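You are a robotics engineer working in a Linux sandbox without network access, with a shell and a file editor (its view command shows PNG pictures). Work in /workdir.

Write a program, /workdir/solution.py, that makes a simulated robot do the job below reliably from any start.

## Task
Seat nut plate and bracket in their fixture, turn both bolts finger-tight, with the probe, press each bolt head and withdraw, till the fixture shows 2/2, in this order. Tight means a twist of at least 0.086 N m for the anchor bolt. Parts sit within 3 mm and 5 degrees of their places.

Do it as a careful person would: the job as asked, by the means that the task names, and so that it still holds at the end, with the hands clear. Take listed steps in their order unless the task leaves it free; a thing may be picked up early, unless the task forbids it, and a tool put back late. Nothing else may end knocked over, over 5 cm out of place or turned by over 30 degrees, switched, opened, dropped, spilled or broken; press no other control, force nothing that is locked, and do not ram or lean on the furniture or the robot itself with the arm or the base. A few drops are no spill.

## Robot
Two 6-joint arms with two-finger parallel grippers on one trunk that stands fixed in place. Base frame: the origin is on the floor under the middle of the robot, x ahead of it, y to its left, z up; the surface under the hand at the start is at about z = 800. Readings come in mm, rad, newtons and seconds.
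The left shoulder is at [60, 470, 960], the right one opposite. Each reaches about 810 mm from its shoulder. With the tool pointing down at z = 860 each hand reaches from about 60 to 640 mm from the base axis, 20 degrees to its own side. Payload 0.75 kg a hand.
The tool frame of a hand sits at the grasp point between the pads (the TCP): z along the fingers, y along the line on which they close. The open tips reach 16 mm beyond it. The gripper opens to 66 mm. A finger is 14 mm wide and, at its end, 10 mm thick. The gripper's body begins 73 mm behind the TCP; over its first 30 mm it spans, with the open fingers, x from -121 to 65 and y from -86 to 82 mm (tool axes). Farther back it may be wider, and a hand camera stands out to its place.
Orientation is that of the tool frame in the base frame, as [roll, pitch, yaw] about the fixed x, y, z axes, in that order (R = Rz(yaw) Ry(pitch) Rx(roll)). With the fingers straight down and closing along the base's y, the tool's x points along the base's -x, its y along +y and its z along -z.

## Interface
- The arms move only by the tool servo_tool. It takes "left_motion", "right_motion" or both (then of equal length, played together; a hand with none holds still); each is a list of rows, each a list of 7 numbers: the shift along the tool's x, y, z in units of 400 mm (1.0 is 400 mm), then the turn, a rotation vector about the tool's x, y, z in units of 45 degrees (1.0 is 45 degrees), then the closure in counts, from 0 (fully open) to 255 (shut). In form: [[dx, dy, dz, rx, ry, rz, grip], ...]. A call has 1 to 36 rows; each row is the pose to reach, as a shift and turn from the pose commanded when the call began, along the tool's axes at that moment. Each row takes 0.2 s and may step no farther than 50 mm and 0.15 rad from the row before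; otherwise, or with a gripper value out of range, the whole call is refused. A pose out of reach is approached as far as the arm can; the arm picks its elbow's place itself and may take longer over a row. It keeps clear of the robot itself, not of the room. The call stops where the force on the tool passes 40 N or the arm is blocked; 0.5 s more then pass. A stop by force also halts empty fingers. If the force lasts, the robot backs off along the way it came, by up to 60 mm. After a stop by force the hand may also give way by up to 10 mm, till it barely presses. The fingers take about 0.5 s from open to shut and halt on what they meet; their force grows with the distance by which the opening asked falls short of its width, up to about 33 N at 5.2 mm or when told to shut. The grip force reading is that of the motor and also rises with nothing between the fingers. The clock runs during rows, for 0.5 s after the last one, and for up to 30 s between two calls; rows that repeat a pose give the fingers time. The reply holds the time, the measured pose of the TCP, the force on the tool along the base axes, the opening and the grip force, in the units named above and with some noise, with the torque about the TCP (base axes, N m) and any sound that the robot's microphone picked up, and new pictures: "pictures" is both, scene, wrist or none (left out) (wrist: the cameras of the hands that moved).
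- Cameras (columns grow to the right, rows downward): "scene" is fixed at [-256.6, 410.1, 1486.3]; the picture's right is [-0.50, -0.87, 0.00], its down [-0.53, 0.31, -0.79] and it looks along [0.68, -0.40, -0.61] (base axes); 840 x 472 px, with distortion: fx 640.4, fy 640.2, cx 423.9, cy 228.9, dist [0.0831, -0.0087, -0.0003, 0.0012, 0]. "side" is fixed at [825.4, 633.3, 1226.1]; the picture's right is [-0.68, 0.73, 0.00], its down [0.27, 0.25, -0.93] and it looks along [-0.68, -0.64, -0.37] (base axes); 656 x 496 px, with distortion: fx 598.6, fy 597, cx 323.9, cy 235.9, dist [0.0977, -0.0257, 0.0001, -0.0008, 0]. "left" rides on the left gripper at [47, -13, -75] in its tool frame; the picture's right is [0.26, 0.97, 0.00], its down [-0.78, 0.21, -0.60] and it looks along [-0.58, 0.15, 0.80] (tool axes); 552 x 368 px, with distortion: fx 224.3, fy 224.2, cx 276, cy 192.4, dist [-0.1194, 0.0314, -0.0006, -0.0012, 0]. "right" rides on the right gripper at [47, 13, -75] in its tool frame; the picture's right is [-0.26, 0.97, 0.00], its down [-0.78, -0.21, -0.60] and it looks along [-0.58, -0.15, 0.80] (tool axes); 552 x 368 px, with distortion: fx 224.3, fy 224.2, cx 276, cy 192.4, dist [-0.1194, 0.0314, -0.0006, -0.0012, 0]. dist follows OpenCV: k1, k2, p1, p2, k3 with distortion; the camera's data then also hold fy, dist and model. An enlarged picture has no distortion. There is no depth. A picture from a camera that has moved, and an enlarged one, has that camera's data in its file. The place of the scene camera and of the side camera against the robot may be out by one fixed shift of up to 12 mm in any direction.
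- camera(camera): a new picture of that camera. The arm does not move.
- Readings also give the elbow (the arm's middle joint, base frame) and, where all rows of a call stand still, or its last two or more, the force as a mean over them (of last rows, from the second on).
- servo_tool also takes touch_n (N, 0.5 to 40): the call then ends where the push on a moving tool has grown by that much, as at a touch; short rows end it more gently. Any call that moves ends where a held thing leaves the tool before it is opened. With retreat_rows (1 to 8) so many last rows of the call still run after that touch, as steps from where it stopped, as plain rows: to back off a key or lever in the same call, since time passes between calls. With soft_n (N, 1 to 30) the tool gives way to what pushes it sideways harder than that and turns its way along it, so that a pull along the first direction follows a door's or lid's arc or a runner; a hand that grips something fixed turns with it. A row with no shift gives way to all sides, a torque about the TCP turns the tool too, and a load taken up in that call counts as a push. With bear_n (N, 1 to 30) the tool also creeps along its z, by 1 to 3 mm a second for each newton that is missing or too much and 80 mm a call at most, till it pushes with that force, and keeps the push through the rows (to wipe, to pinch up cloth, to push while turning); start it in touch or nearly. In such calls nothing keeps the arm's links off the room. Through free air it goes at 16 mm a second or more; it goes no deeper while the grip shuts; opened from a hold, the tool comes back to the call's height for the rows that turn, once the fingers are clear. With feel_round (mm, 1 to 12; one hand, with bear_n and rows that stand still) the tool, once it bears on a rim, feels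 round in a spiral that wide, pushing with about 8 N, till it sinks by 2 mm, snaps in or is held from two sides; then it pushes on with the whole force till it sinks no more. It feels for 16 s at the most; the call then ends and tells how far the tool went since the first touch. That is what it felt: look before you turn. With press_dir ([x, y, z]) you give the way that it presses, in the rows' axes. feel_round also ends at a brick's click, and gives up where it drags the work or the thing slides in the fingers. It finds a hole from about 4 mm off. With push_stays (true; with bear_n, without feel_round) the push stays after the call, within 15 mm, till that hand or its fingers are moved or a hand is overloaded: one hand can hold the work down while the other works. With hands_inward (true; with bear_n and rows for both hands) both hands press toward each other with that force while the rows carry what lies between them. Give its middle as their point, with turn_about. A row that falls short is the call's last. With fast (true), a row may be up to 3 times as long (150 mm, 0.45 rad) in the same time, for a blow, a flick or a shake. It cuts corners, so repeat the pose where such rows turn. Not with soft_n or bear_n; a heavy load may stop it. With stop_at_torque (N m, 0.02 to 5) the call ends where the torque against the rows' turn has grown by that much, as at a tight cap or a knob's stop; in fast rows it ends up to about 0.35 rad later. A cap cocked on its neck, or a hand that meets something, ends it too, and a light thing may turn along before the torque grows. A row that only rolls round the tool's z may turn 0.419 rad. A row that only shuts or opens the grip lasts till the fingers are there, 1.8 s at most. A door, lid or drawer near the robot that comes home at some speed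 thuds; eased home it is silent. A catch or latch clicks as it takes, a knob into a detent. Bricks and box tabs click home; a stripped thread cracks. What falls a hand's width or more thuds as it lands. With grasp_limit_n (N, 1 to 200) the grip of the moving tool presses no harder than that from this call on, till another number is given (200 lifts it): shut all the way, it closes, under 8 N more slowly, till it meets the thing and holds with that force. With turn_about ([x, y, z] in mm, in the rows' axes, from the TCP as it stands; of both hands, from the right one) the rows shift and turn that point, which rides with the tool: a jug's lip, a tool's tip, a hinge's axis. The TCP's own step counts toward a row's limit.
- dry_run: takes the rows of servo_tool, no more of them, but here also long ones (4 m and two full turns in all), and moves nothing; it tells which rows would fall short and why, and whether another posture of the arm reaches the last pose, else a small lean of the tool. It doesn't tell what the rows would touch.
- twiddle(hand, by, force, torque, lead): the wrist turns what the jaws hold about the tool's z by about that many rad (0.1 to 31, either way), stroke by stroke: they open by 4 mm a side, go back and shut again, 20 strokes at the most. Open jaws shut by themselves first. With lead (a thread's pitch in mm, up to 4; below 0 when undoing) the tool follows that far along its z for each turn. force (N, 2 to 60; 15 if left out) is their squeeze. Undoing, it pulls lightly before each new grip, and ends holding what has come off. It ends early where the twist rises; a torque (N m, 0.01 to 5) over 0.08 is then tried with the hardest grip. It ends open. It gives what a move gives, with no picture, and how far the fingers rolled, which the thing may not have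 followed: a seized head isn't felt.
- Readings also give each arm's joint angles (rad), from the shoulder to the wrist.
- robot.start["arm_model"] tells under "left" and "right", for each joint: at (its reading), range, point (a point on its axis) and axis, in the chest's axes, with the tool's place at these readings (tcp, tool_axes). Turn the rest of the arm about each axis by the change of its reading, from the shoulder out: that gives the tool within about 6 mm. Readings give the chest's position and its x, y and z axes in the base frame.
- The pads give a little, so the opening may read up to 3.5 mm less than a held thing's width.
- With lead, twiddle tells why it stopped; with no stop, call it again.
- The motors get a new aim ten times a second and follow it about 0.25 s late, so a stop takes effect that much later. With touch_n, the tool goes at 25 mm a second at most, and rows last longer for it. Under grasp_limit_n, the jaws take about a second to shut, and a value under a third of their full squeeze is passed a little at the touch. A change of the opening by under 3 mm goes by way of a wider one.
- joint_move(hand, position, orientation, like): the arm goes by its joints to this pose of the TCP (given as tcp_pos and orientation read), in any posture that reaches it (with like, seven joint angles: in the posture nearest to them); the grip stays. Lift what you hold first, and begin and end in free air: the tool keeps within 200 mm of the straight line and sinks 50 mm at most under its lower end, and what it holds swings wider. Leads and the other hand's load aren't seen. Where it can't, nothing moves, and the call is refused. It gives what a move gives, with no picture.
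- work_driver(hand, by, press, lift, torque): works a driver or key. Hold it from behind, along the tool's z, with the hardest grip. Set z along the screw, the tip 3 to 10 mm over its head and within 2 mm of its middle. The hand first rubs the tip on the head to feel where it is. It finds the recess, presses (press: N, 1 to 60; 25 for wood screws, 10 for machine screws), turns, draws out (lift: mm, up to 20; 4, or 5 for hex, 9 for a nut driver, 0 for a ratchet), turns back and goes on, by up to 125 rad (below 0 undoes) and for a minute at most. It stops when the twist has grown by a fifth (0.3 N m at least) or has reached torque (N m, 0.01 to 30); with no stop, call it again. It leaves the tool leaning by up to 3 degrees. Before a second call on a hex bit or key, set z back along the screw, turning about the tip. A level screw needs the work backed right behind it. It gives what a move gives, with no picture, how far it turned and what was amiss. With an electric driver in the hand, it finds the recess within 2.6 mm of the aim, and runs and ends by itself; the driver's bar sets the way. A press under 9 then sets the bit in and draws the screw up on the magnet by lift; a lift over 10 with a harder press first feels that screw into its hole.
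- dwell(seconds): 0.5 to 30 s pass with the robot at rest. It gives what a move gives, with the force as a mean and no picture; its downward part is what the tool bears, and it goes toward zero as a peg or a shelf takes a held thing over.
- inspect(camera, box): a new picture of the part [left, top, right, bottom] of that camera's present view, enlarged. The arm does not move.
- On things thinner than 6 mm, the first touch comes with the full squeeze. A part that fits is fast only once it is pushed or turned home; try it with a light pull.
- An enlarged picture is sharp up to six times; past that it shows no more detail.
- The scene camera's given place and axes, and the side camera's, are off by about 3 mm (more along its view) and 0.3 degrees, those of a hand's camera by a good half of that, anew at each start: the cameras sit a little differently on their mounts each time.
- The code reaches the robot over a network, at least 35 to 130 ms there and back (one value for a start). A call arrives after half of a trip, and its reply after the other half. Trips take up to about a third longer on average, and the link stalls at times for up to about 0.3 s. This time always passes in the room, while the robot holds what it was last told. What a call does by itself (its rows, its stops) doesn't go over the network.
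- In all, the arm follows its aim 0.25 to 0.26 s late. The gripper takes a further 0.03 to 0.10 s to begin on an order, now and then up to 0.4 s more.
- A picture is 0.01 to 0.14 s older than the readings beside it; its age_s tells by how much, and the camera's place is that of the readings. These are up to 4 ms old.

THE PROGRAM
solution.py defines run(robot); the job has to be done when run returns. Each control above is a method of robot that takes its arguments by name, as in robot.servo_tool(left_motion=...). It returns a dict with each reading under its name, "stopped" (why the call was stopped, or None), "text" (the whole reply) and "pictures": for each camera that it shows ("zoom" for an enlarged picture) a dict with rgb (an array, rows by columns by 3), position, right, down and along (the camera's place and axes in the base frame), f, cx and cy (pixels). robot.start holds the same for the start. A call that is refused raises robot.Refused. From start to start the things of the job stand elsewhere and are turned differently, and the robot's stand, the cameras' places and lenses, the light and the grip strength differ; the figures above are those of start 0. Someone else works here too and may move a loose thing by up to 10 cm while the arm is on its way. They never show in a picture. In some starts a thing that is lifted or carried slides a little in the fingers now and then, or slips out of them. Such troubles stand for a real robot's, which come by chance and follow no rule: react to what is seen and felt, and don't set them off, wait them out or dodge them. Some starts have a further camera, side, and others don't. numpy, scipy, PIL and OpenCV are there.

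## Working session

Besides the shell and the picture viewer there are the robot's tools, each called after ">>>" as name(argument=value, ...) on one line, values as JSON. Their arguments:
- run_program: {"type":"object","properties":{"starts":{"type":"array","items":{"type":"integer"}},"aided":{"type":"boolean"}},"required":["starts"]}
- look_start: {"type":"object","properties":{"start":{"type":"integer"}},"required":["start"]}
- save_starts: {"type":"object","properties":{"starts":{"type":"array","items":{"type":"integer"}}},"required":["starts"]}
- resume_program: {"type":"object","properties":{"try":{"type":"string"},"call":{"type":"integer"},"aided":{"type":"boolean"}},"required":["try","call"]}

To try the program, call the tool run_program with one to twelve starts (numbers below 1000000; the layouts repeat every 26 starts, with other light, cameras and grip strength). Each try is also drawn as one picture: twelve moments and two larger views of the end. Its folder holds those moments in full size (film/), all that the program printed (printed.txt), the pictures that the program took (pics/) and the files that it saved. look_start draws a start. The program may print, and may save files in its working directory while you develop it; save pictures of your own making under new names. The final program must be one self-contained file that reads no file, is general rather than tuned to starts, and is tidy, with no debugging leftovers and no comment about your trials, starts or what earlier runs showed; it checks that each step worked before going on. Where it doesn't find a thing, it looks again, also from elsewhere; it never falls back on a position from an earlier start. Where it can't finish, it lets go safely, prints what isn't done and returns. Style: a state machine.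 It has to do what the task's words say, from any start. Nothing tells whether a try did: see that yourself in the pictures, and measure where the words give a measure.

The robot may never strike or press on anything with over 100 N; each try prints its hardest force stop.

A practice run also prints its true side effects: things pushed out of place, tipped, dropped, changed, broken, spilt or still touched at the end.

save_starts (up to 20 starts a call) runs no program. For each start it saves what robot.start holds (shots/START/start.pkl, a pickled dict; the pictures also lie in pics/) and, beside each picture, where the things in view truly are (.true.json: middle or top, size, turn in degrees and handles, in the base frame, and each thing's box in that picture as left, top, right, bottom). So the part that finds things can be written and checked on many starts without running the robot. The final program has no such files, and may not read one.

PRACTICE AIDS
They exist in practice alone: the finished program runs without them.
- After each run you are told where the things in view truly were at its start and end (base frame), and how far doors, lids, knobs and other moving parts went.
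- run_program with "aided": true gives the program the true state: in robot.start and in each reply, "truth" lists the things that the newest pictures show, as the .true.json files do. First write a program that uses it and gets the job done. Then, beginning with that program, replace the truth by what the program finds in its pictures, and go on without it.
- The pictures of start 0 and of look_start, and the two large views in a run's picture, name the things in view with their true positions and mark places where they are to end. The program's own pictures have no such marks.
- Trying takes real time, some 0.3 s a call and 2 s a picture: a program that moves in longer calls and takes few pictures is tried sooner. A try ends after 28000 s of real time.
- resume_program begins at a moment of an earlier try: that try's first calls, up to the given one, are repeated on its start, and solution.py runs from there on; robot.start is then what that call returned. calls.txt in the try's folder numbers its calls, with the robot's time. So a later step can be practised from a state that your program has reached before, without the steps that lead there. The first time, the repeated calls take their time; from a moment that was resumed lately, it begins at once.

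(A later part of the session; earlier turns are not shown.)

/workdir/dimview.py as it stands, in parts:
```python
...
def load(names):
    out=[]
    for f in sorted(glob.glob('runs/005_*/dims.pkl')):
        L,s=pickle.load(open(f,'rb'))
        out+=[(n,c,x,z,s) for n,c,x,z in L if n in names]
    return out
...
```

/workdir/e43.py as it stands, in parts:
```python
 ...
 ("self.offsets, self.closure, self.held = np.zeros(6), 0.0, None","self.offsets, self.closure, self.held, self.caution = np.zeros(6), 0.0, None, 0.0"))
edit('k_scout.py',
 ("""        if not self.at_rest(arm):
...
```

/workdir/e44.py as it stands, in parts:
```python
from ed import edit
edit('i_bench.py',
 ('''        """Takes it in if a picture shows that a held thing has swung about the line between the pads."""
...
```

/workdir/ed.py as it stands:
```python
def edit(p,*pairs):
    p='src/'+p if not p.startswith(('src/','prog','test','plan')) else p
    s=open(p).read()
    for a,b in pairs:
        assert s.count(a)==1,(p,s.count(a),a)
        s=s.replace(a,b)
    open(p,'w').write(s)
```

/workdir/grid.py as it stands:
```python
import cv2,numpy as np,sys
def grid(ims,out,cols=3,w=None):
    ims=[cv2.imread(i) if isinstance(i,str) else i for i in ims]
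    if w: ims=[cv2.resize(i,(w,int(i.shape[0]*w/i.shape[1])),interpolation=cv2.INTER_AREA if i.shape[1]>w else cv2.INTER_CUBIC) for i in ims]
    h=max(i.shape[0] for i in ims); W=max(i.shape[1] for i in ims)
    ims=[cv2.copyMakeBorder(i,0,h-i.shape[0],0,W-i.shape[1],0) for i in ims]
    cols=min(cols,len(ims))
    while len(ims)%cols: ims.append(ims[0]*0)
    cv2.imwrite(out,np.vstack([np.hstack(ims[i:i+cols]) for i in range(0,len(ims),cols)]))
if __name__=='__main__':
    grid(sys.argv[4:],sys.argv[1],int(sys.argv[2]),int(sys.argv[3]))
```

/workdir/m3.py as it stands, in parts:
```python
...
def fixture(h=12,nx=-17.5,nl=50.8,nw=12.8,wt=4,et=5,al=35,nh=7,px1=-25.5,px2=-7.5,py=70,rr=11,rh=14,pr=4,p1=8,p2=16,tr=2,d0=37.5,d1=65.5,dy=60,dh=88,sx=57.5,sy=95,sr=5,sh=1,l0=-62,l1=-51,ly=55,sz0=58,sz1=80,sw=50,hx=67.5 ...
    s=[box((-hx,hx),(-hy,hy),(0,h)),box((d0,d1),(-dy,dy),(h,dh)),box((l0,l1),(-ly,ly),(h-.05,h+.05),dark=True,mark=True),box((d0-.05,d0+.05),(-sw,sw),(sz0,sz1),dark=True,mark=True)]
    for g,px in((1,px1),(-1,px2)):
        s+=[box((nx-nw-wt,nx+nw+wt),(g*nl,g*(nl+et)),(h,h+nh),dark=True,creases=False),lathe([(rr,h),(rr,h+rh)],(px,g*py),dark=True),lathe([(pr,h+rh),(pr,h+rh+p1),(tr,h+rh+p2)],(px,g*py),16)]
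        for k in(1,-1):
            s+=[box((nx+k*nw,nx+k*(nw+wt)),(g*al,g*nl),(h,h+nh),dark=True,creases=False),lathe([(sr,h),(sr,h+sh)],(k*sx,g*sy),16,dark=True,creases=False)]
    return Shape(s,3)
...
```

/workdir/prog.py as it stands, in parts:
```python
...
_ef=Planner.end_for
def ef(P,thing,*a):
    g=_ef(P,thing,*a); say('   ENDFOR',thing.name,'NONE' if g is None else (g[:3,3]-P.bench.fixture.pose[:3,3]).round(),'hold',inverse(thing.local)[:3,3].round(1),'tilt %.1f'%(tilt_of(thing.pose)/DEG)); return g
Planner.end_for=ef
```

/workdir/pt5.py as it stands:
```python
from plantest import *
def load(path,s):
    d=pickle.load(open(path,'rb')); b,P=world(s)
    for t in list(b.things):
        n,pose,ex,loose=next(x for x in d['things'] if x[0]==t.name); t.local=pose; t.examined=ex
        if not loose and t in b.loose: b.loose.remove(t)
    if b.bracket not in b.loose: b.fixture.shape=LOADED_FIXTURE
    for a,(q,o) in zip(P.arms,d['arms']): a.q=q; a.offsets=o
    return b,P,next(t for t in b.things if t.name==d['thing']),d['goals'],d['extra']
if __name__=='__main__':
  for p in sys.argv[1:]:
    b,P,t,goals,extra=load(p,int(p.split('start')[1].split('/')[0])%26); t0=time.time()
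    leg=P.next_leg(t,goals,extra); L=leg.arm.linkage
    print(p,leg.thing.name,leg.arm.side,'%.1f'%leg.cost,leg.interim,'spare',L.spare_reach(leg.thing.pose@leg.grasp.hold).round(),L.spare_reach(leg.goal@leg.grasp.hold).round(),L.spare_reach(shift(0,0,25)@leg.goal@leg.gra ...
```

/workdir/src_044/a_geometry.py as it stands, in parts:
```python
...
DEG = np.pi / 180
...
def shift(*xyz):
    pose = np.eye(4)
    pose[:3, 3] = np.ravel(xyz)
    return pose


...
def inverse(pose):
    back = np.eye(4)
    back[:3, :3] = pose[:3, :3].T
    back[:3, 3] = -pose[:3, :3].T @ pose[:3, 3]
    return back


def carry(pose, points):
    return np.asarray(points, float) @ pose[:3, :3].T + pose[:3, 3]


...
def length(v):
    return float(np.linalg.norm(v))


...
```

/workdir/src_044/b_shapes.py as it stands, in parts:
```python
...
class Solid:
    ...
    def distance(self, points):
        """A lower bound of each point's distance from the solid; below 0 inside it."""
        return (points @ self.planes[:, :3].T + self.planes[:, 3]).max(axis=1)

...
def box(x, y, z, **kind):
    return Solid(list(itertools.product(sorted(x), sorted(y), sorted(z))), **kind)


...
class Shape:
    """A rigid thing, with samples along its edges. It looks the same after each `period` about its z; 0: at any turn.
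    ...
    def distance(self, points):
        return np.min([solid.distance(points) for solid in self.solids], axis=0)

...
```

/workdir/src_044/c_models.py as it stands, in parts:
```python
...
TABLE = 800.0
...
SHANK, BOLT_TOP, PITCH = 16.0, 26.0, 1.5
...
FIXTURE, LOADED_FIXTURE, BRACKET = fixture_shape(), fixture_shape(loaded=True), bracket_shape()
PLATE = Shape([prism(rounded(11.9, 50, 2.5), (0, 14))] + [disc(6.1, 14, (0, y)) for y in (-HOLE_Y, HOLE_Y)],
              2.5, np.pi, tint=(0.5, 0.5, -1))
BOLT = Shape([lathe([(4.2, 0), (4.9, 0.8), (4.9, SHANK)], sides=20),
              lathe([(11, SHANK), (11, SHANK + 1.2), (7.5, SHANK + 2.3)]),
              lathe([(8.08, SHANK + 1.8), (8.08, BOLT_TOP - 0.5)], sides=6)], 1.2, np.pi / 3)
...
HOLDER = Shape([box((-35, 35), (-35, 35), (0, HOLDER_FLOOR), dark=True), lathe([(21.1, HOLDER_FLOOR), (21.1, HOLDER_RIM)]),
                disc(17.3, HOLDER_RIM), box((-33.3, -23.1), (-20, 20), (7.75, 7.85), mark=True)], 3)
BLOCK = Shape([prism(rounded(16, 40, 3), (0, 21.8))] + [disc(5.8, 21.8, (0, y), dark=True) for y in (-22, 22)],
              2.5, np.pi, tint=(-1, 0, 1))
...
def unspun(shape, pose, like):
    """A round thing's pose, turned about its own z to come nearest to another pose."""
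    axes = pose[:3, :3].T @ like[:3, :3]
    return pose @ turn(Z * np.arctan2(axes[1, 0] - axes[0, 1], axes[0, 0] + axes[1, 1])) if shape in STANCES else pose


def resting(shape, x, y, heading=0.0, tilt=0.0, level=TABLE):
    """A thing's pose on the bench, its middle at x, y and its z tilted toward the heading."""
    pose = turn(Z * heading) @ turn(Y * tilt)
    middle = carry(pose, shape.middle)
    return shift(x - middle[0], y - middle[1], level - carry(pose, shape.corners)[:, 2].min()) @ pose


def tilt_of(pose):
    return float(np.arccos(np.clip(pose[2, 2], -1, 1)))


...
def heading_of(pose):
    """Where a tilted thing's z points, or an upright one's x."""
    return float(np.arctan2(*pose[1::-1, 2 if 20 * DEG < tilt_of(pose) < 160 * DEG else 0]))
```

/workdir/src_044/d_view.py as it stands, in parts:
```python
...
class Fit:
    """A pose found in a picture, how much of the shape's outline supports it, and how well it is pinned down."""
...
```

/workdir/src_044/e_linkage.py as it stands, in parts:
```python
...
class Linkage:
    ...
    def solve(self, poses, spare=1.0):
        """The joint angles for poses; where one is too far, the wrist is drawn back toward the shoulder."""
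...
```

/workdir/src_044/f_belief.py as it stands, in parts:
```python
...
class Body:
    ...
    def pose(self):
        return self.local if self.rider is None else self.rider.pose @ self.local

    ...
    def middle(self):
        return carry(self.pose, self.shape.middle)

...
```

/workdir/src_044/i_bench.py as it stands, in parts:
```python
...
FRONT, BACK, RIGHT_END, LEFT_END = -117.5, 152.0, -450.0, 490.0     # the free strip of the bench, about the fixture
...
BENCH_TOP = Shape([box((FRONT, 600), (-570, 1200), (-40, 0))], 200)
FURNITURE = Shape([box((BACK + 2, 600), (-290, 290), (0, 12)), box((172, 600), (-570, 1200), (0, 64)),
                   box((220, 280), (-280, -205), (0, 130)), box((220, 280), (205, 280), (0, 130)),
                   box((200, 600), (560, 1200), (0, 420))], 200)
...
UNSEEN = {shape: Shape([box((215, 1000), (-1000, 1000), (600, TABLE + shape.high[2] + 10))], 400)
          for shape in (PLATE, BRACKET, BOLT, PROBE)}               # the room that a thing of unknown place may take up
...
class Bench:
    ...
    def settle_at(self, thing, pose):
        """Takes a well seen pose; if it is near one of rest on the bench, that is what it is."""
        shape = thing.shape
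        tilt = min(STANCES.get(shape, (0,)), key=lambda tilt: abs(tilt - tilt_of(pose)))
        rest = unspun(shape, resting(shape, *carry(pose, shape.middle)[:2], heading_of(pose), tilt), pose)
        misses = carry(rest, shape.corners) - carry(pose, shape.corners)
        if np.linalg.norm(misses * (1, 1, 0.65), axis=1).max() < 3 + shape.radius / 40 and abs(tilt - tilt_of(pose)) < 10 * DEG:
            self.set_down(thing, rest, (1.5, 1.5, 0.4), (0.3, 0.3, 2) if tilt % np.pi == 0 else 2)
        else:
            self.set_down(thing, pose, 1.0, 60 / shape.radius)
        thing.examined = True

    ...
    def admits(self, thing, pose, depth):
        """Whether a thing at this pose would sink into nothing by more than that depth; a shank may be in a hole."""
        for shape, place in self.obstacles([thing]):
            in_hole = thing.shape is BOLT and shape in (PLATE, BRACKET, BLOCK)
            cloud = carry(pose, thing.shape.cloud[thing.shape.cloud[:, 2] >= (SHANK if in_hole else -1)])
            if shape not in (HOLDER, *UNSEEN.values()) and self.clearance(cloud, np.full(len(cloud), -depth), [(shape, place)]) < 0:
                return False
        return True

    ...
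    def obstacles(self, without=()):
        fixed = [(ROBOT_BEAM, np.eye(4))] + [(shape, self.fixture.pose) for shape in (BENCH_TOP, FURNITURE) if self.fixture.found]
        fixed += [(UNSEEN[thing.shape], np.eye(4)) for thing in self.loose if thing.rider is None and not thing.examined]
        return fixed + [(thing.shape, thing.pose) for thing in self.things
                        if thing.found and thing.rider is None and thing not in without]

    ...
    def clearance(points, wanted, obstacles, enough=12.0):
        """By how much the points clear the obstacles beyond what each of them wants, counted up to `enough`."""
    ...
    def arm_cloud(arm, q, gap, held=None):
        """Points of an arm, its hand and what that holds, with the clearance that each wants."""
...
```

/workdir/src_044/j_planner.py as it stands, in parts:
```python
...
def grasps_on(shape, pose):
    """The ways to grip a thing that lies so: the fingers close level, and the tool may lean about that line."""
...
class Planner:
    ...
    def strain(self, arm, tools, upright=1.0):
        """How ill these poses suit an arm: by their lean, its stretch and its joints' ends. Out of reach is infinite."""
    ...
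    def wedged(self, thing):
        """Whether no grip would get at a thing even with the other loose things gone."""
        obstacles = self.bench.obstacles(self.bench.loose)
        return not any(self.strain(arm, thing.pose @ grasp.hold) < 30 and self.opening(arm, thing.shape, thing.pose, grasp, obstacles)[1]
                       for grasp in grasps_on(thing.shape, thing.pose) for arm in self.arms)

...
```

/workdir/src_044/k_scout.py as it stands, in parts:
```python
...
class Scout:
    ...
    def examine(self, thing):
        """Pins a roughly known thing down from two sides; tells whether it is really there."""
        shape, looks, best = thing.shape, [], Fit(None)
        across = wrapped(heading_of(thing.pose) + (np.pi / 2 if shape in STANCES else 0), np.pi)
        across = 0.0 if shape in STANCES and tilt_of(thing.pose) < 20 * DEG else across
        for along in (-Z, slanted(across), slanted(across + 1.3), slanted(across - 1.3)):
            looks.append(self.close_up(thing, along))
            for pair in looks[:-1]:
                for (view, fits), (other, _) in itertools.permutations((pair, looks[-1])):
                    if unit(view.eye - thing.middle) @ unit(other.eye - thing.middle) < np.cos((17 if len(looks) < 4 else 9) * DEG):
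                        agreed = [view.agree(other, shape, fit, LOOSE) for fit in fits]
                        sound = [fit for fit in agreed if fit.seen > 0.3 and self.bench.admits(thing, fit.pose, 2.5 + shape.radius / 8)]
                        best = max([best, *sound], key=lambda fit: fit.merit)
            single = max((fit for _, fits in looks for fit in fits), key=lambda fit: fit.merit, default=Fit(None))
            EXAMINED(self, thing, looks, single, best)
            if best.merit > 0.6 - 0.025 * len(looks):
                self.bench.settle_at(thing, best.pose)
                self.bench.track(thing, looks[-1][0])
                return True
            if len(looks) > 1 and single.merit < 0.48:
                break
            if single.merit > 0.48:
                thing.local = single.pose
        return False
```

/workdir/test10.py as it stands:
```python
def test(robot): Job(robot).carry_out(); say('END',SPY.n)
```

```bash
cd /workdir; for s in 145 155 154 133 136 141; do echo == $s; tail -n 4 runs/044_start$s/log.txt | cut -c1-200; done; echo; grep -E "STATE|SETBACK|LEG|LOCATED|TRUTHNEW|STOOD|SWUNG|ENDFOR" runs/044_start137/log.txt | cut -c1-190 | tail -n 50
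```

```text
== 145
  File "solution.py", line 1983, in place_for
    goal = None if wanted is None else self.planner.end_for(thing, turned_copies(thing.shape, wanted), grace=grace)
                                       ~~~~~~~~~~~~~~~~~~~~^^^^^^^^^^^^^^^^^^^^^^^^^^^^^^^^^^^^^^^^^^^^^^^^^^^^^^^^
TypeError: ef() got an unexpected keyword argument 'grace'
== 155
  File "solution.py", line 1983, in place_for
    goal = None if wanted is None else self.planner.end_for(thing, turned_copies(thing.shape, wanted), grace=grace)
                                       ~~~~~~~~~~~~~~~~~~~~^^^^^^^^^^^^^^^^^^^^^^^^^^^^^^^^^^^^^^^^^^^^^^^^^^^^^^^^
TypeError: ef() got an unexpected keyword argument 'grace'
== 154
  File "solution.py", line 1983, in place_for
    goal = None if wanted is None else self.planner.end_for(thing, turned_copies(thing.shape, wanted), grace=grace)
                                       ~~~~~~~~~~~~~~~~~~~~^^^^^^^^^^^^^^^^^^^^^^^^^^^^^^^^^^^^^^^^^^^^^^^^^^^^^^^^
TypeError: ef() got an unexpected keyword argument 'grace'
== 133
  File "solution.py", line 1983, in place_for
    goal = None if wanted is None else self.planner.end_for(thing, turned_copies(thing.shape, wanted), grace=grace)
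                                       ~~~~~~~~~~~~~~~~~~~~^^^^^^^^^^^^^^^^^^^^^^^^^^^^^^^^^^^^^^^^^^^^^^^^^^^^^^^^
TypeError: ef() got an unexpected keyword argument 'grace'
== 136
  File "solution.py", line 1983, in place_for
    goal = None if wanted is None else self.planner.end_for(thing, turned_copies(thing.shape, wanted), grace=grace)
                                       ~~~~~~~~~~~~~~~~~~~~^^^^^^^^^^^^^^^^^^^^^^^^^^^^^^^^^^^^^^^^^^^^^^^^^^^^^^^^
TypeError: ef() got an unexpected keyword argument 'grace'
== 141
  File "solution.py", line 1983, in place_for
    goal = None if wanted is None else self.planner.end_for(thing, turned_copies(thing.shape, wanted), grace=grace)
                                       ~~~~~~~~~~~~~~~~~~~~^^^^^^^^^^^^^^^^^^^^^^^^^^^^^^^^^^^^^^^^^^^^^^^^^^^^^^^^
TypeError: ef() got an unexpected keyword argument 'grace'

STATE seat_bracket 114 24 min
LOCATED bracket [422.  233.1 818.9] tilt 0.2 TRUE ([416.0, 237.0, 819.0], -79.0, 0) 10 calls 174s
LEG bracket left cost 9.9  w 3 at [30.  5. 43.] lean 24/24 83.4s
    142 TRUTHNEW anchor bracket [414.0, 238.0, 831.0] -79.0 1
   ENDFOR bracket [-11.  -0.  39.] hold [29.9  4.9 42.2] tilt 1.0
    144 TRUTHNEW anchor bracket [359.0, 6.0, 925.0] -88.0 1
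    145 TRUTHNEW anchor bracket [346.0, -61.0, 880.0] -90.0 1
    148 TRUTHNEW anchor bracket [346.0, -60.0, 870.0] -90.0 0
    151 TRUTHNEW anchor bracket [347.0, -60.0, 860.0] -90.0 1
    164 TRUTHNEW anchor bracket [347.0, -60.0, 845.0] -90.0 2
STATE seat_bracket 165 31 min
LOCATED bracket [349.1 -63.5 846. ] tilt 0.8 TRUE ([347.0, -60.0, 845.0], -90.0, 1) 7 calls 38s
STATE start_bolt 172 31 min
LEG second bolt right cost 4.0  w 16 at [-3. -2. 38.] lean 24/24 2.8s
    189 TRUTHNEW anchor bolt [470.0, -161.0, 829.0] 128.0 0
    191 TRUTHNEW anchor bolt [472.0, -160.0, 864.0] 127.0 0
   ENDFOR second bolt [-18.  29.  24.] hold [-1.2 -1.4 37.7] tilt 0.7
    192 TRUTHNEW anchor bolt [520.0, -203.0, 821.0] -167.0 112
SETBACK the right arm stopped in row 11 (right hand): the held thing left the tool; the commanded pose is now the measured one
STATE start_bolt 192 32 min
LOCATED second bolt [ 521.8 -207.2  820.4] tilt 111.4 TRUE ([520.0, -203.0, 821.0], -167.0, 112) 20 calls 187s
LEG NONE 2.1s
    224 TRUTHNEW anchor bolt [511.0, -202.0, 821.0] -175.0 112
LOCATED second bolt [ 462.2 -275.2  808.1] tilt 5.1 TRUE ([460.0, -270.0, 813.0], -118.0, 0) 18 calls 145s
LEG second bolt right cost 1.0  w 16 at [-0.  1. 36.] lean 9/10 1.1s
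    260 TRUTHNEW anchor bolt [461.0, -269.0, 848.0] -117.0 2
   ENDFOR second bolt [-18.  29.  24.] hold [-0.1  1.1 34.1] tilt 3.4
    262 TRUTHNEW anchor bolt [346.0, -45.0, 918.0] -120.0 4
    263 TRUTHNEW anchor bolt [340.0, -30.0, 864.0] -120.0 4
    266 TRUTHNEW anchor bolt [341.0, -29.0, 854.0] -120.0 6
    269 TRUTHNEW anchor bolt [340.0, -29.0, 844.0] -120.0 4
   STOOD [ 1.86  3.7   5.7   2.1  -0.02  3.58] 5.692786253255235 2.035320909256463 ([341.0, -26.0, 842.0], -120.0, 5)
   STOOD [ 2.28  3.79  5.71  4.4  -2.05  2.46] 5.669815495566468 4.8016779472872075 ([341.0, -26.0, 842.0], -122.0, 6)
   STOOD [ 2.33  5.69  5.2   1.58 -0.87  1.66] 5.191240410344335 1.7698913205489917 ([341.0, -25.0, 842.0], -121.0, 2)
    313 TRUTHNEW anchor bolt [341.0, -23.0, 855.0] -121.0 2
   STOOD [ 0.04  2.1   2.59  1.62 -1.81  2.78] 2.5777124844768196 2.389776232588515 ([339.0, -28.0, 839.0], -121.0, 3)
    325 TRUTHNEW anchor bolt [340.0, -31.0, 836.0] -121.0 0
STATE start_bolt 326 41 min
STATE tighten_bolt 336 41 min
    380 TRUTHNEW anchor bolt [340.0, -31.0, 830.0] -150.0 0
STATE start_bolt 419 44 min
LEG first bolt right cost 1.0  w 16 at [-0. -0. 36.] lean 0/1 2.3s
SETBACK the first bolt is not where it was
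STATE start_bolt 423 45 min
SETBACK the first bolt is nowhere to be seen
STATE start_bolt 549 57 min
SETBACK the first bolt is nowhere to be seen
STATE start_bolt 660 66 min
SETBACK the first bolt is nowhere to be seen
STATE start_bolt 786 79 min
```

```bash
cd /workdir; sed -i 's/def ef(P,thing,\*a):/def ef(P,thing,*a,**k):/; s/g=_ef(P,thing,\*a);/g=_ef(P,thing,*a,**k);/' test10.py; grep -n "_ef(" test10.py | cut -c1-80; awk '/LEG second bolt right cost 4.0/{f=1} f' runs/044_start137/log.txt | grep -vE " fit |settle|stroke|STAND|OVER|SWING" | cut -c1-220 | sed -n '5,40p;62,100p'; ls runs/044_start137 | grep exam | tr '\n' ' '
```

```text
    188 gap asked 0.0 got 13.4 200
    189 TRUTHNEW anchor bolt [470.0, -161.0, 829.0] 128.0 0
    191 TRUTHNEW anchor bolt [472.0, -160.0, 864.0] 127.0 0
   ENDFOR second bolt [-18.  29.  24.] hold [-1.2 -1.4 37.7] tilt 0.7
    192 TRUTHNEW anchor bolt [520.0, -203.0, 821.0] -167.0 112
    192 servo_tool TEXT ['heard: thud', 'stopped in row 11 (right hand): the held thing left the tool; the commanded pose is now the measured one']
SETBACK the right arm stopped in row 11 (right hand): the held thing left the tool; the commanded pose is now the measured one
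STATE start_bolt 192 32 min
    193 gap asked 13.3 got 13.6
    194 gap asked 0.0 got 0.0
    199 EXAM second bolt 1 here [0.31, 0.29, 0.27, 0.26] both -0.21 
    202 EXAM second bolt 2 here [0.33, 0.33, 0.3, 0.29] both 0.24 [ 449.8 -122.7  895.3] tilt 174.1
   SCAN second bolt [([410, -131, 852], 0.35, 0.82), ([515, -126, 815], 0.3, 0.94), ([516, -124, 815], 0.27, 0.94), ([345, -165, 815], 0.26, 0.92), ([514, -128, 816], 0.21, 0.94)]
   SCAN second bolt [([523, -206, 825], 0.56, 1.0), ([310, -84, 820], 0.46, 0.78), ([300, -108, 824], 0.44, 1.0), ([299, -27, 826], 0.44, 1.0), ([515, -215, 821], 0.43, 1.0)]
    210 EXAM second bolt 1 here [0.51, 0.51, 0.5, 0.49] both -0.21 
    212 EXAM second bolt 2 here [0.43, 0.42, 0.41, 0.41] both 0.45 [ 521.7 -207.3  821.4] tilt 115.1
    214 EXAM second bolt 3 here [0.51, 0.5, 0.48, 0.48] both 0.51 [ 522.1 -207.4  819.8] tilt 112.1
    216 EXAM second bolt 4 here [0.49, 0.41, 0.4, 0.4] both 0.51 [ 522.1 -207.4  819.8] tilt 112.1
LOCATED second bolt [ 521.8 -207.2  820.4] tilt 111.4 TRUE ([520.0, -203.0, 821.0], -167.0, 112) 20 calls 187s
HOLE second bolt [ 175.85 -184.97  -10.48] 111.43959936411441 ([520.0, -203.0, 821.0], -167.0, 112)
LEG NONE 2.1s
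    217 gap asked 0.0 got 0.0
    224 TRUTHNEW anchor bolt [511.0, -202.0, 821.0] -175.0 112
    227 EXAM second bolt 1 here [0.38, 0.36] both -0.21 
    229 EXAM second bolt 2 here [0.34] both -0.21 
   SCAN second bolt [([513, -208, 820], 0.55, 1.0), ([513, -208, 821], 0.55, 1.0), ([465, -276, 812], np.float64(0.54), 0.54), ([417, -170, 821], 0.44, 1.0), ([511, -216, 813], 0.39, 1.0)]
    233 EXAM second bolt 1 here [0.48, 0.48, 0.47, 0.46] both -0.21 
    235 EXAM second bolt 2 here [0.48, 0.47, 0.44, 0.42] both 0.45 [ 511.7 -207.7  820.6] tilt 113.0
    237 EXAM second bolt 3 here [0.58, 0.58, 0.58, 0.58] both 0.49 [ 511.2 -207.4  820.7] tilt 110.8
    239 EXAM second bolt 4 here [0.47, 0.47, 0.42, 0.33] both 0.49 [ 511.2 -207.4  820.7] tilt 110.8
    241 EXAM second bolt 1 here [0.59, 0.58, 0.55, np.float64(0.49)] both -0.21 
    243 EXAM second bolt 2 here [np.float64(0.72), np.float64(0.71), np.float64(0.7), np.float64(0.69)] both 0.59 [ 461.6 -275.2  808.1] tilt 7.0
LOCATED second bolt [ 462.2 -275.2  808.1] tilt 5.1 TRUE ([460.0, -270.0, 813.0], -118.0, 0) 18 calls 145s
LEG second bolt right cost 1.0  w 16 at [-0.  1. 36.] lean 9/10 1.1s
    244 gap asked 32.0 got 32.1
    257 gap asked 0.0 got 14.8 5
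    346 gap asked 0.0 got 15.5
    348 gap asked 23.0 got 22.5
    355 gap asked 0.0 got 13.8
    357 gap asked 23.0 got 22.4
    362 gap asked 0.0 got 13.6
    364 gap asked 23.0 got 22.7
    368 gap asked 0.0 got 13.6
    370 gap asked 23.0 got 22.7
    378 gap asked 0.0 got 13.8
    380 TRUTHNEW anchor bolt [340.0, -31.0, 830.0] -150.0 0
    380 gap asked 23.0 got 22.9
    383 gap asked 0.0 got 14.0
    385 gap asked 23.0 got 22.6
    389 gap asked 0.0 got 13.8
    391 gap asked 23.0 got 22.7
    396 gap asked 0.0 got 13.8
    397 servo_tool TEXT ['stopped in row 10 (right hand): the torque grew by the amount asked; the commanded pose is now the measured one']
STOP the right arm stopped in row 10 (right hand): the torque grew by the amount asked; the commanded pose is now the measured one
    398 gap asked 23.0 got 22.7
    406 gap asked 0.0 got 14.9
    407 servo_tool TEXT ['stopped in row 3 (right hand): the torque grew by the amount asked; the commanded pose is now the measured one']
STOP the right arm stopped in row 3 (right hand): the torque grew by the amount asked; the commanded pose is now the measured one
    408 gap asked 23.0 got 23.2
HOLE second bolt [ 0.87  0.15 14.09] 0.465671764286642 ([340.0, -30.0, 827.0], -136.0, 0)
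STATE start_bolt 419 44 min
HOLE first bolt [ 117.51 -182.39   -1.08] 0.045015850233793356 ([511.0, -202.0, 821.0], -175.0, 112)
LEG first bolt right cost 1.0  w 16 at [-0. -0. 36.] lean 0/1 2.3s
    420 gap asked 32.0 got 32.1
SETBACK the first bolt is not where it was
STATE start_bolt 423 45 min
    424 gap asked 17.6 got 17.2
    425 gap asked 36.1 got 36.3
    429 EXAM first bolt 1 here [np.float64(0.33), 0.31, 0.3, 0.27] both -0.21 
    431 EXAM first bolt 2 here [0.27, 0.26, np.float64(0.25), np.float64(0.24)] both -0.21 
   SCAN first bolt [([511, -209, 823], 0.5, 1.0), ([393, -290, 814], 0.28, 0.98), ([440, -283, 814], 0.27, 0.99), ([392, -284, 814], 0.24, 0.91), ([416, -297, 813], 0.23, 0.98)]
    435 EXAM first bolt 1 here [0.48, 0.48, 0.48, 0.46] both -0.21 
    437 EXAM first bolt 2 here [0.49, 0.47, 0.43, 0.43] both 0.47 [ 511.1 -207.2  821. ] tilt 112.5
    439 EXAM first bolt 3 here [0.6, 0.59, 0.59, 0.59] both 0.49 [ 510.8 -207.   820.5] tilt 111.7
    441 EXAM first bolt 4 here [0.47, 0.46, 0.45, 0.32] both 0.49 [ 510.8 -207.   820.5] tilt 111.7
f036_exam.jpg f038_exam.jpg f040_exam.jpg f042_exam.jpg f044_exam.jpg f046_exam.jpg f048_exam.jpg f051_exam.jpg f053_exam.jpg f055_exam.jpg f057_exam.jpg f060_exam.jpg f062_exam.jpg f064_exam.jpg f066_exam.jpg f068_exam.jpg f107_exam.jpg f110_exam.jpg f120_exam.jpg f122_exam.jpg f126_exam.jpg f128_exam.jpg f169_exam.jpg f172_exam.jpg f199_exam.jpg f202_exam.jpg f210_exam.jpg f212_exam.jpg f214_exam.jpg f216_exam.jpg f227_exam.jpg f229_exam.jpg f233_exam.jpg f235_exam.jpg f237_exam.jpg f239_exam.jpg f241_exam.jpg f243_exam.jpg f429_exam.jpg f431_exam.jpg f435_exam.jpg f437_exam.jpg f439_exam.jpg f441_exam.jpg f447_exam.jpg f449_exam.jpg f451_exam.jpg f453_exam.jpg f455_exam.jpg f457_exam.jpg f480_exam.jpg f483_exam.jpg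 f486_exam.jpg f489_exam.jpg f503_exam.jpg f505_exam.jpg f508_exam.jpg f510_exam.jpg f512_exam.jpg f514_exam.jpg f533_exam.jpg f536_exam.jpg f540_exam.jpg f544_exam.jpg f547_exam.jpg f549_exam.jpg f557_exam.jpg f559_exam.jpg f561_exam.jpg f563_exam.jpg f569_exam.jpg f571_exam.jpg f573_exam.jpg f575_exam.jpg f585_exam.jpg f587_exam.jpg f602_exam.jpg f606_exam.jpg f609_exam.jpg f612_exam.jpg f627_exam.jpg f630_exam.jpg f633_exam.jpg f635_exam.jpg f652_exam.jpg f655_exam.jpg f658_exam.jpg f660_exam.jpg f669_exam.jpg f671_exam.jpg f677_exam.jpg f679_exam.jpg f681_exam.jpg f683_exam.jpg f685_exam.jpg f687_exam.jpg f697_exam.jpg f699_exam.jpg f714_exam.jpg f716_exam.jpg f719_exam.jpg f723_exam.jpg f726_exam.jpg f729_exam.jpg f743_exam.jpg f746_exam.jpg f749_exam.jpg f751_exam.jpg f770_exam.jpg f773_exam.jpg f777_exam.jpg f781_exam.jpg f784_exam.jpg f786_exam.jpg f794_exam.jpg f796_exam.jpg f798_exam.jpg f800_exam.jpg f806_exam.jpg f808_exam.jpg f810_exam.jpg f812_exam.jpg f822_exam.jpg f824_exam.jpg f838_exam.jpg f840_exam.jpg f843_exam.jpg f845_exam.jpg 
```

```bash
cd /workdir/runs/044_start137; python ../../grid.py ../../v/b137.jpg 4 450 f210_exam.jpg f212_exam.jpg f214_exam.jpg f216_exam.jpg f435_exam.jpg f437_exam.jpg f439_exam.jpg f441_exam.jpg; grep -E "EXAM" log.txt | awk '$1>441' | cut -c1-150 | sed 's/np.float64//g' | head -30
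```

```text
    447 EXAM first bolt 1 here [0.49, 0.48, 0.46, 0.45] both -0.21 
    449 EXAM first bolt 2 here [0.49, 0.47, 0.44, 0.4] both 0.45 [ 511.1 -206.8  820.7] tilt 114.7
    451 EXAM first bolt 3 here [0.47, 0.46, 0.45, 0.44] both 0.46 [ 511.1 -206.9  821. ] tilt 114.5
    453 EXAM first bolt 4 here [0.47, 0.47, 0.42, 0.39] both 0.48 [ 511.3 -206.4  821.7] tilt 112.6
    455 EXAM first bolt 1 here [0.42, 0.42, 0.41, 0.41] both -0.21 
    457 EXAM first bolt 2 here [0.41, 0.41, 0.41, 0.32] both -0.21 
    480 EXAM first bolt 1 here [0.4, 0.37, 0.37, 0.29] both -0.21 
    483 EXAM first bolt 2 here [0.43, (0.31), 0.3, 0.29] both -0.21 
    486 EXAM first bolt 1 here [0.44, 0.38, 0.36, 0.35] both -0.21 
    489 EXAM first bolt 2 here [0.46, 0.43, 0.38, 0.29] both 0.42 [311.2 -34.5 823.5] tilt 93.2
    503 EXAM first bolt 1 here [0.34, 0.29, 0.29, 0.27] both -0.21 
    505 EXAM first bolt 2 here [0.33, 0.31, 0.31, 0.31] both 0.18 [359.6 266.1 812.7] tilt 77.6
    508 EXAM first bolt 1 here [0.51, 0.51, 0.49, 0.39] both -0.21 
    510 EXAM first bolt 2 here [0.41, 0.38, 0.36, 0.36] both -0.21 
    512 EXAM first bolt 3 here [0.38, 0.38, 0.36, 0.35] both -0.21 
    514 EXAM first bolt 4 here [0.43, 0.42, 0.42, 0.32] both 0.08 [ 524.3 -344.2  828. ] tilt 170.9
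    533 EXAM first bolt 1 here [(0.6), (0.56), 0.53, 0.5] both -0.21 
    536 EXAM first bolt 2 here [0.23, (0.12), (0.1), (0.09)] both 0.32 [339.1   1.4 835.6] tilt 43.9
    540 EXAM first bolt 3 here [0.14, (0.12), (-0.08), (-0.09)] both 0.34 [339.    0.7 835.3] tilt 43.8
    544 EXAM first bolt 4 here [(0.49), (0.31), (0.3), (0.27)] both 0.43 [339.2  -3.  832.1] tilt 45.2
    547 EXAM first bolt 1 here [0.32, 0.32, 0.32, 0.31] both -0.21 
    549 EXAM first bolt 2 here [0.28, 0.25, 0.24, 0.23] both -0.21 
    557 EXAM first bolt 1 here [0.52, 0.5, 0.49, 0.47] both -0.21 
    559 EXAM first bolt 2 here [0.48, 0.47, 0.4, 0.39] both -0.21 
    561 EXAM first bolt 3 here [0.48, 0.45, 0.42, 0.42] both -0.21 
    563 EXAM first bolt 4 here [0.47, 0.46, 0.33, 0.3] both 0.48 [ 512.5 -205.6  822.1] tilt 112.1
    569 EXAM first bolt 1 here [0.47, 0.45, 0.45, 0.43] both -0.21 
    571 EXAM first bolt 2 here [0.47, 0.46, 0.45, 0.45] both 0.46 [ 511.8 -205.6  822.1] tilt 114.6
    573 EXAM first bolt 1 here [(0.32), 0.29, (0.28), 0.28] both -0.21 
    575 EXAM first bolt 2 here [0.32, 0.31, 0.31, (0.31)] both -0.21 
```

View /workdir/v/b137.jpg

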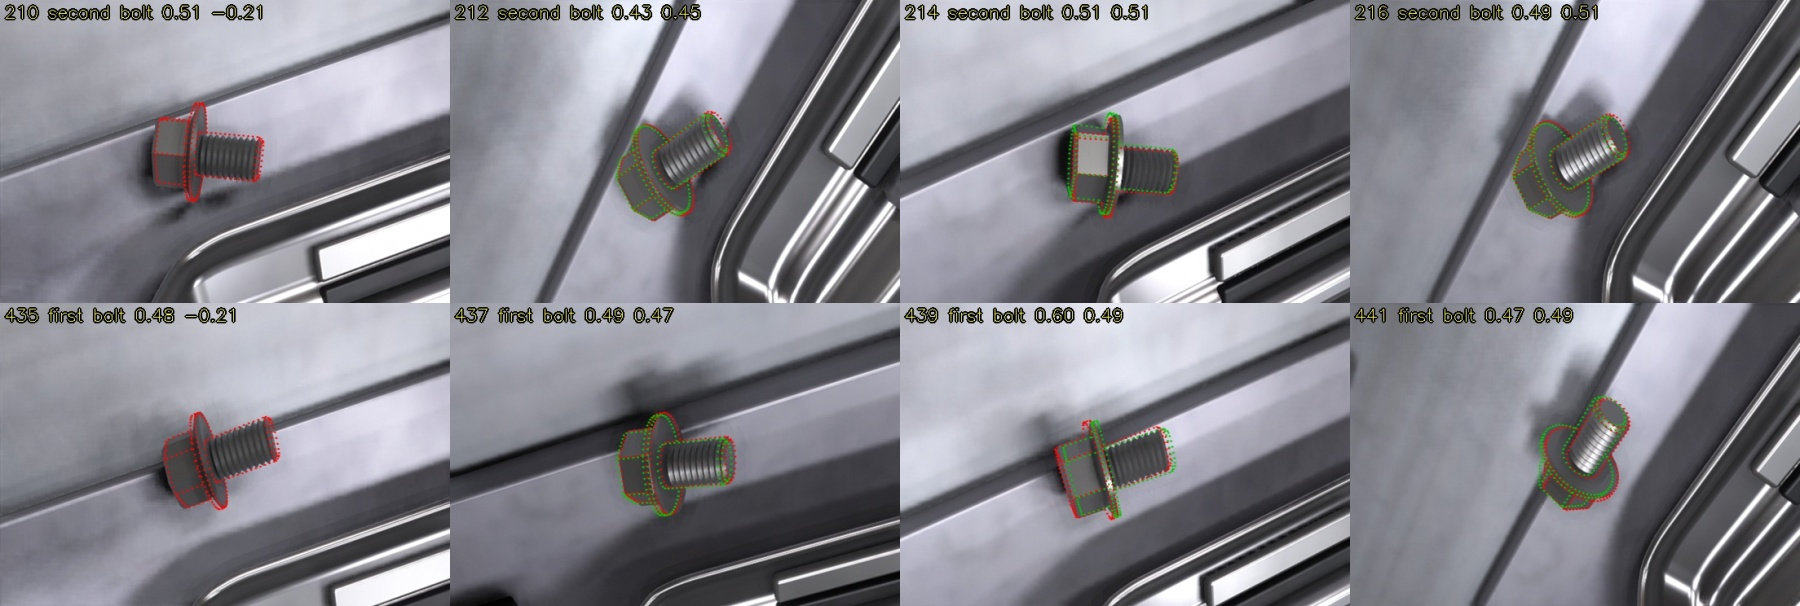

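```bash
cd /workdir; cat pt6.py; ls runs/044_start137/leg*; python - <<'E'
import json,glob
for f in glob.glob('shots/*/pics/*scene.true.json')[:40]:
    d=json.load(open(f))
    T=d if isinstance(d,list) else d.get('things',d)
    s=[x for x in T if x['name']=='seat pan']; fx=[x for x in T if x['name']=='bracket fixture']
    if s: print(s[0],fx[0]['centre']); break
E
```

```text
from pt5 import *
np.set_printoptions(precision=2)
b,P,t,goals,extra=load(sys.argv[1],int(sys.argv[1].split('start')[1].split('/')[0])%26)
leg=P.next_leg(t,goals,extra); a=leg.arm; L=a.linkage; th=leg.thing
print(th.name,a.side,leg.cost,leg.goal[:3,3],'offsets',a.offsets)
tool=shift(0,0,18)@th.pose@leg.grasp.hold; a.q=L.solve(tool)-a.offsets; a.gap=leg.grasp.width
b.take_up(th,a,inverse(leg.grasp.hold))
path=P.route(a,shift(0,0,22)@leg.goal@leg.grasp.hold); obs=b.obstacles()
for q in path[::2]:
    T=L.tool(q); J=L.jacobian(q).copy(); J[:3]/=1000
    F=np.abs(np.linalg.inv(J.T)[:3]*np.array([.5,2.5,1.5,.25,.3,.15])).sum(1)
    print((T@th.local)[:3,3].round(),'tilt %.0f'%(tilt_of(T@th.local)/DEG),'q',q,'spare %.0f'%L.spare_reach(T),'room %.0f'%P.room(a,q,a.gap,obs,th,30),'F',F.round())
runs/044_start137/leg068.pkl
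runs/044_start137/leg110.pkl
runs/044_start137/leg128.pkl
runs/044_start137/leg172.pkl
runs/044_start137/leg216.pkl
runs/044_start137/leg243.pkl
runs/044_start137/leg419.pkl
{'name': 'seat pan', 'centre': [630.0, 40.0, 843.0], 'size': [486.0, 187.0, 36.0], 'yaw': -90.0, 'tilt': 0, 'foot_top_z': [825.0, 861.0], 'box': [12, 190, 255, 481]} [358.0, 40.0, 844.0]
```

```bash
cd /workdir; cat pt5.py | head -30; cat > t8.py <<'E'
from pt5 import *
import pt5,time
np.set_printoptions(precision=1,suppress=True)
b,P,t,goals,extra=load('runs/044_start137/leg216.pkl',137%26)
F=b.fixture.pose
print(carry(inverse(F),t.middle),tilt_of(t.pose)/DEG,heading_of(t.pose)/DEG)
obs=b.obstacles(b.loose); p0=t.pose
for dx in (0,-5,-10):
  t.local=shift(dx,0,0)@p0
  rows=[]
  for g in grasps_on(t.shape,t.pose):
    for arm in P.arms:
        tool=t.pose@g.hold; s=P.strain(arm,tool)
        if s<30:
            pts,w=b.arm_cloud(arm,arm.linkage.solve(tool),g.width+5)
            rows.append((round(b.clearance(pts,w,obs,5),1),g.width,round(float(s),1),arm.side,tool[:3,2].round(2).tolist()))
  print(dx,sorted(rows,reverse=True)[:4],P.wedged(t))
E
python t8.py
```

```text
from plantest import *
def load(path,s):
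    d=pickle.load(open(path,'rb')); b,P=world(s)
    for t in list(b.things):
        n,pose,ex,loose=next(x for x in d['things'] if x[0]==t.name); t.local=pose; t.examined=ex
        if not loose and t in b.loose: b.loose.remove(t)
    if b.bracket not in b.loose: b.fixture.shape=LOADED_FIXTURE
    for a,(q,o) in zip(P.arms,d['arms']): a.q=q; a.offsets=o
    return b,P,next(t for t in b.things if t.name==d['thing']),d['goals'],d['extra']
if __name__=='__main__':
  for p in sys.argv[1:]:
    b,P,t,goals,extra=load(p,int(p.split('start')[1].split('/')[0])%26); t0=time.time()
    leg=P.next_leg(t,goals,extra); L=leg.arm.linkage
    print(p,leg.thing.name,leg.arm.side,'%.1f'%leg.cost,leg.interim,'spare',L.spare_reach(leg.thing.pose@leg.grasp.hold).round(),L.spare_reach(leg.goal@leg.grasp.hold).round(),L.spare_reach(shift(0,0,25)@leg.goal@leg.grasp.hold).round(),'%.0fs'%(time.time()-t0))
[ 162.5 -143.4   20.4] 111.43959936411441 -110.63789575011027
0 [(np.float64(-9.5), 28.5, 3.1, 'right', [0.6, -0.23, -0.77]), (np.float64(-9.5), 28.5, 1.9, 'right', [0.5, -0.19, -0.85]), (np.float64(-9.5), 28.5, 1.3, 'right', [0.38, -0.14, -0.91]), (np.float64(-9.5), 28.5, 1.0, 'right', [0.38, -0.14, -0.91])] True
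-5 [(np.float64(-4.5), 28.5, 3.1, 'right', [0.6, -0.23, -0.77]), (np.float64(-4.5), 28.5, 1.9, 'right', [0.5, -0.19, -0.85]), (np.float64(-4.9), 28.5, 1.0, 'right', [0.38, -0.14, -0.91]), (np.float64(-7.2), 28.5, 1.3, 'right', [0.38, -0.14, -0.91])] True
-10 [(np.float64(-1.1), 28.5, 1.0, 'right', [0.38, -0.14, -0.91]), (np.float64(-1.7), 28.5, 1.9, 'right', [0.5, -0.19, -0.85]), (np.float64(-2.1), 28.5, 3.1, 'right', [0.6, -0.23, -0.77]), (np.float64(-4.5), 28.5, 0.9, 'right', [0.26, -0.1, -0.96])] True
```

```bash
cd /workdir; cat > e45.py <<'E'
from ed import edit
edit('i_bench.py',
("""FURNITURE = Shape([box((BACK + 2, 600), (-290, 290), (0, 12)), box((172, 600), (-570, 1200), (0, 64)),
""","""FURNITURE = Shape([box((BACK + 2, 600), (-290, 290), (0, 12)), box((177, 600), (-290, 290), (0, 63)),
                   box((172, 600), (-570, -290), (0, 64)), box((172, 600), (290, 1200), (0, 64)),
"""),
("""            in_hole = thing.shape is BOLT and shape in (PLATE, BRACKET, BLOCK)
            cloud = carry(pose, thing.shape.cloud[thing.shape.cloud[:, 2] >= (SHANK if in_hole else -1)])
            if shape not in (HOLDER, *UNSEEN.values()) and self.clearance(cloud, np.full(len(cloud), -depth), [(shape, place)]) < 0:
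                return False
""","""            if shape is thing.shape and length((carry(pose, shape.middle) - carry(place, shape.middle))[:2]) < 12:
                return False        # that is its twin
            in_hole = thing.shape is BOLT and shape in (PLATE, BRACKET, BLOCK)
            cloud = carry(pose, thing.shape.cloud[thing.shape.cloud[:, 2] >= (SHANK if in_hole else -1)])
            solid = shape not in (HOLDER, *UNSEEN.values())
            if solid and self.clearance(cloud, np.full(len(cloud), -depth), [(shape, place)]) < 0:
                return False
"""))
edit('k_scout.py',
("""            single = max((fit for _, fits in looks for fit in fits), key=lambda fit: fit.merit, default=Fit(None))
""","""            singles = [fits[0] if fits else Fit(None) for _, fits in looks]
            single = max(singles, key=lambda fit: fit.merit)
            steady = shape is BOLT and best.merit > 0.44 and min(fit.merit for fit in singles) > 0.4
"""),
("""            if best.merit > 0.6 - 0.025 * len(looks):
""","""            if best.merit > 0.6 - 0.025 * len(looks) or steady and len(looks) > 2:
"""),
("""            if len(looks) > 1 and single.merit < 0.48:
""","""            if len(looks) > 1 and single.merit < 0.48 and not steady:
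"""))
E
python e45.py; python t8.py; grep -n "admits" src/*.py | cut -c1-170
```

```text
[ 162.5 -143.4   20.4] 111.43959936411441 -110.63789575011027
0 [(np.float64(-4.5), 28.5, 3.1, 'right', [0.6, -0.23, -0.77]), (np.float64(-4.5), 28.5, 1.9, 'right', [0.5, -0.19, -0.85]), (np.float64(-4.9), 28.5, 1.0, 'right', [0.38, -0.14, -0.91]), (np.float64(-9.5), 28.5, 1.3, 'right', [0.38, -0.14, -0.91])] True
-5 [(np.float64(-1.1), 28.5, 1.0, 'right', [0.38, -0.14, -0.91]), (np.float64(-1.7), 28.5, 1.9, 'right', [0.5, -0.19, -0.85]), (np.float64(-2.2), 28.5, 3.1, 'right', [0.6, -0.23, -0.77]), (np.float64(-4.5), 28.5, 0.9, 'right', [0.26, -0.1, -0.96])] True
-10 [(np.float64(-0.4), 28.5, 0.5, 'right', [0.26, -0.1, -0.96]), (np.float64(-1.1), 28.5, 1.0, 'right', [0.38, -0.14, -0.91]), (np.float64(-1.7), 28.5, 1.9, 'right', [0.5, -0.19, -0.85]), (np.float64(-2.1), 28.5, 3.1, 'right', [0.6, -0.23, -0.77])] True
src/i_bench.py:83:    def admits(self, thing, pose, depth):
src/i_bench.py:108:        while thing.middle[2] > TABLE and self.admits(thing, shift(0, 0, -3) @ thing.pose, 1):
src/k_scout.py:195:            while fit.pose[2, 3] < TABLE + 90 and not self.bench.admits(thing, fit.pose, 3):
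src/k_scout.py:277:                        sound = [fit for fit in agreed if fit.seen > 0.3 and self.bench.admits(thing, fit.pose, 2.5 + shape.radius / 8)]
```

```bash
cd /workdir; cat > e46.py <<'E'
from ed import edit
edit('i_bench.py',
("""length((carry(pose, shape.middle) - carry(place, shape.middle))[:2]) < 12:""","""length(carry(pose, shape.middle) - carry(place, shape.middle)) < 13:"""),
("""FURNITURE = Shape([box((BACK + 2, 600), (-290, 290), (0, 12)), box(""","""LEDGE = box((BACK + 2, 600), (-290, 290), (0, 12))
FURNITURE = Shape([LEDGE, box("""),
("""        rest = unspun(shape, resting(shape, *carry(pose, shape.middle)[:2], heading_of(pose), tilt), pose)
""","""        middle = carry(pose, shape.middle)
        on_ledge = shape is BOLT and LEDGE.distance(carry(inverse(self.fixture.pose), [middle - 14 * Z]))[0] < 0
        level = TABLE + LEDGE.high[2] * on_ledge
        rest = unspun(shape, resting(shape, *middle[:2], heading_of(pose), tilt, level), pose)
"""))
E
python e46.py; sed -i 's/^    t.local=shift(dx,0,0)@p0//; s/^  t.local=shift(dx,0,0)@p0/  b.settle_at(t,shift(dx,0,0)@p0); print(t.middle)/' t8.py; python t8.py; cat ed.py; cat tools.py | head -20
```

```text
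[ 162.5 -143.4   20.4] 111.43959936411441 -110.63789575011027
[ 521.8 -207.2  824.3]
0 [(np.float64(-4.5), 28.5, 3.0, 'right', [0.6, -0.23, -0.77]), (np.float64(-4.5), 28.5, 1.9, 'right', [0.5, -0.19, -0.85]), (np.float64(-4.6), 28.5, 1.0, 'right', [0.38, -0.14, -0.91]), (np.float64(-5.6), 28.5, 0.5, 'right', [0.26, -0.1, -0.96])] True
[ 516.8 -207.2  824.3]
-5 [(np.float64(0.5), 28.5, 3.1, 'right', [0.6, -0.23, -0.77]), (np.float64(0.5), 28.5, 1.9, 'right', [0.5, -0.19, -0.85]), (np.float64(0.1), 28.5, 1.0, 'right', [0.38, -0.14, -0.91]), (np.float64(-4.6), 28.5, 0.9, 'right', [0.26, -0.1, -0.96])] False
[ 511.8 -207.2  820.4]
-10 [(np.float64(-0.4), 28.5, 0.5, 'right', [0.26, -0.1, -0.96]), (np.float64(-1.1), 28.5, 1.0, 'right', [0.38, -0.14, -0.91]), (np.float64(-1.7), 28.5, 1.9, 'right', [0.5, -0.19, -0.85]), (np.float64(-2.1), 28.5, 3.1, 'right', [0.6, -0.23, -0.77])] True
def edit(p,*pairs):
    p='src/'+p if not p.startswith(('src/','prog','test','plan')) else p
    s=open(p).read()
    for a,b in pairs:
        assert s.count(a)==1,(p,s.count(a),a)
        s=s.replace(a,b)
    open(p,'w').write(s)
import glob,pickle
def src(*names):
    return ''.join(open(f).read() for f in sorted(glob.glob('/workdir/src/*.py')) if not names or f.split('/')[-1][0] in names)
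from grid import grid
import cv2,numpy as np
def draw(view,items,k=1.0,text=None):
    im=cv2.resize(view.rgb[:,:,::-1],None,fx=k,fy=k,interpolation=cv2.INTER_CUBIC)
    for n,(shape,pose) in enumerate(items):
        _,px,nr,w,dark,_=view.outline(shape,pose)
        for p,d in zip(px,dark):
            cv2.circle(im,tuple(np.round(((p+.5)*k-.5)*16).astype(int).tolist()),14,[(0,0,255),(0,200,0),(255,0,255),(255,128,0)][n%4],-1,cv2.LINE_AA,4)
    if text: cv2.putText(im,text,(5,22),0,.7,(0,0,0),4); cv2.putText(im,text,(5,22),0,.7,(0,255,255),1)
    return im
def rect(view,pose,xr,yr,k=5,gridmm=10):
    xs=np.arange(xr[0],xr[1],1/k); ys=np.arange(yr[1],yr[0],-1/k)
    P=np.stack([*np.meshgrid(xs,ys),np.zeros((len(ys),len(xs)))],-1)@pose[:3,:3].T+pose[:3,3]
    im=cv2.remap(view.rgb[:,:,::-1],view.project(P).astype(np.float32),None,cv2.INTER_CUBIC)
    o=im.copy()
    for x in range(int(np.ceil(xr[0]/gridmm))*gridmm,int(xr[1]),gridmm):
        u=int(round((x-xr[0])*k)); cv2.line(o,(u,0),(u,9999),(0,0,255),1); cv2.putText(im,str(x),(u+2,12),0,.4,(255,0,0),1);cv2.putText(o,str(x),(u+2,12),0,.4,(255,0,0),1)
```

```bash
cd /workdir; grep -h "LOCATED.*bolt" runs/04[0-4]*/log.txt | grep -E "tilt (11|6)[0-9]\.[0-9]" | cut -c1-130 | head -8
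```

```text
LOCATED second bolt [252.9  29.1 812.6] tilt 110.7 TRUE ([259.0, 26.0, 811.0], 131.0, 112) 19 calls 725s
LOCATED second bolt [257.6  58.  809.7] tilt 64.6 TRUE ([265.0, 55.0, 809.0], 99.0, 66) 12 calls 104s
LOCATED first bolt [ 501.8 -161.6  811.9] tilt 113.1 TRUE ([499.0, -159.0, 811.0], 164.0, 112) 12 calls 158s
LOCATED first bolt [377.7 -32.4 809.7] tilt 64.6 TRUE ([377.0, -29.0, 809.0], 48.0, 66) 4 calls 36s
LOCATED first bolt [417.   -9.4 839.1] tilt 61.9 TRUE ([424.0, -10.0, 838.0], 48.0, 65) 67 calls 483s
LOCATED first bolt [418.7 126.3 809.6] tilt 65.1 TRUE ([423.0, 125.0, 809.0], -27.0, 65) 9 calls 78s
LOCATED second bolt [250.6  27.4 812.5] tilt 110.9 TRUE ([259.0, 26.0, 811.0], 131.0, 112) 57 calls 1369s
LOCATED second bolt [352.4 319.  809.7] tilt 64.7 TRUE ([363.0, 318.0, 809.0], -58.0, 66) 4 calls 33s
```

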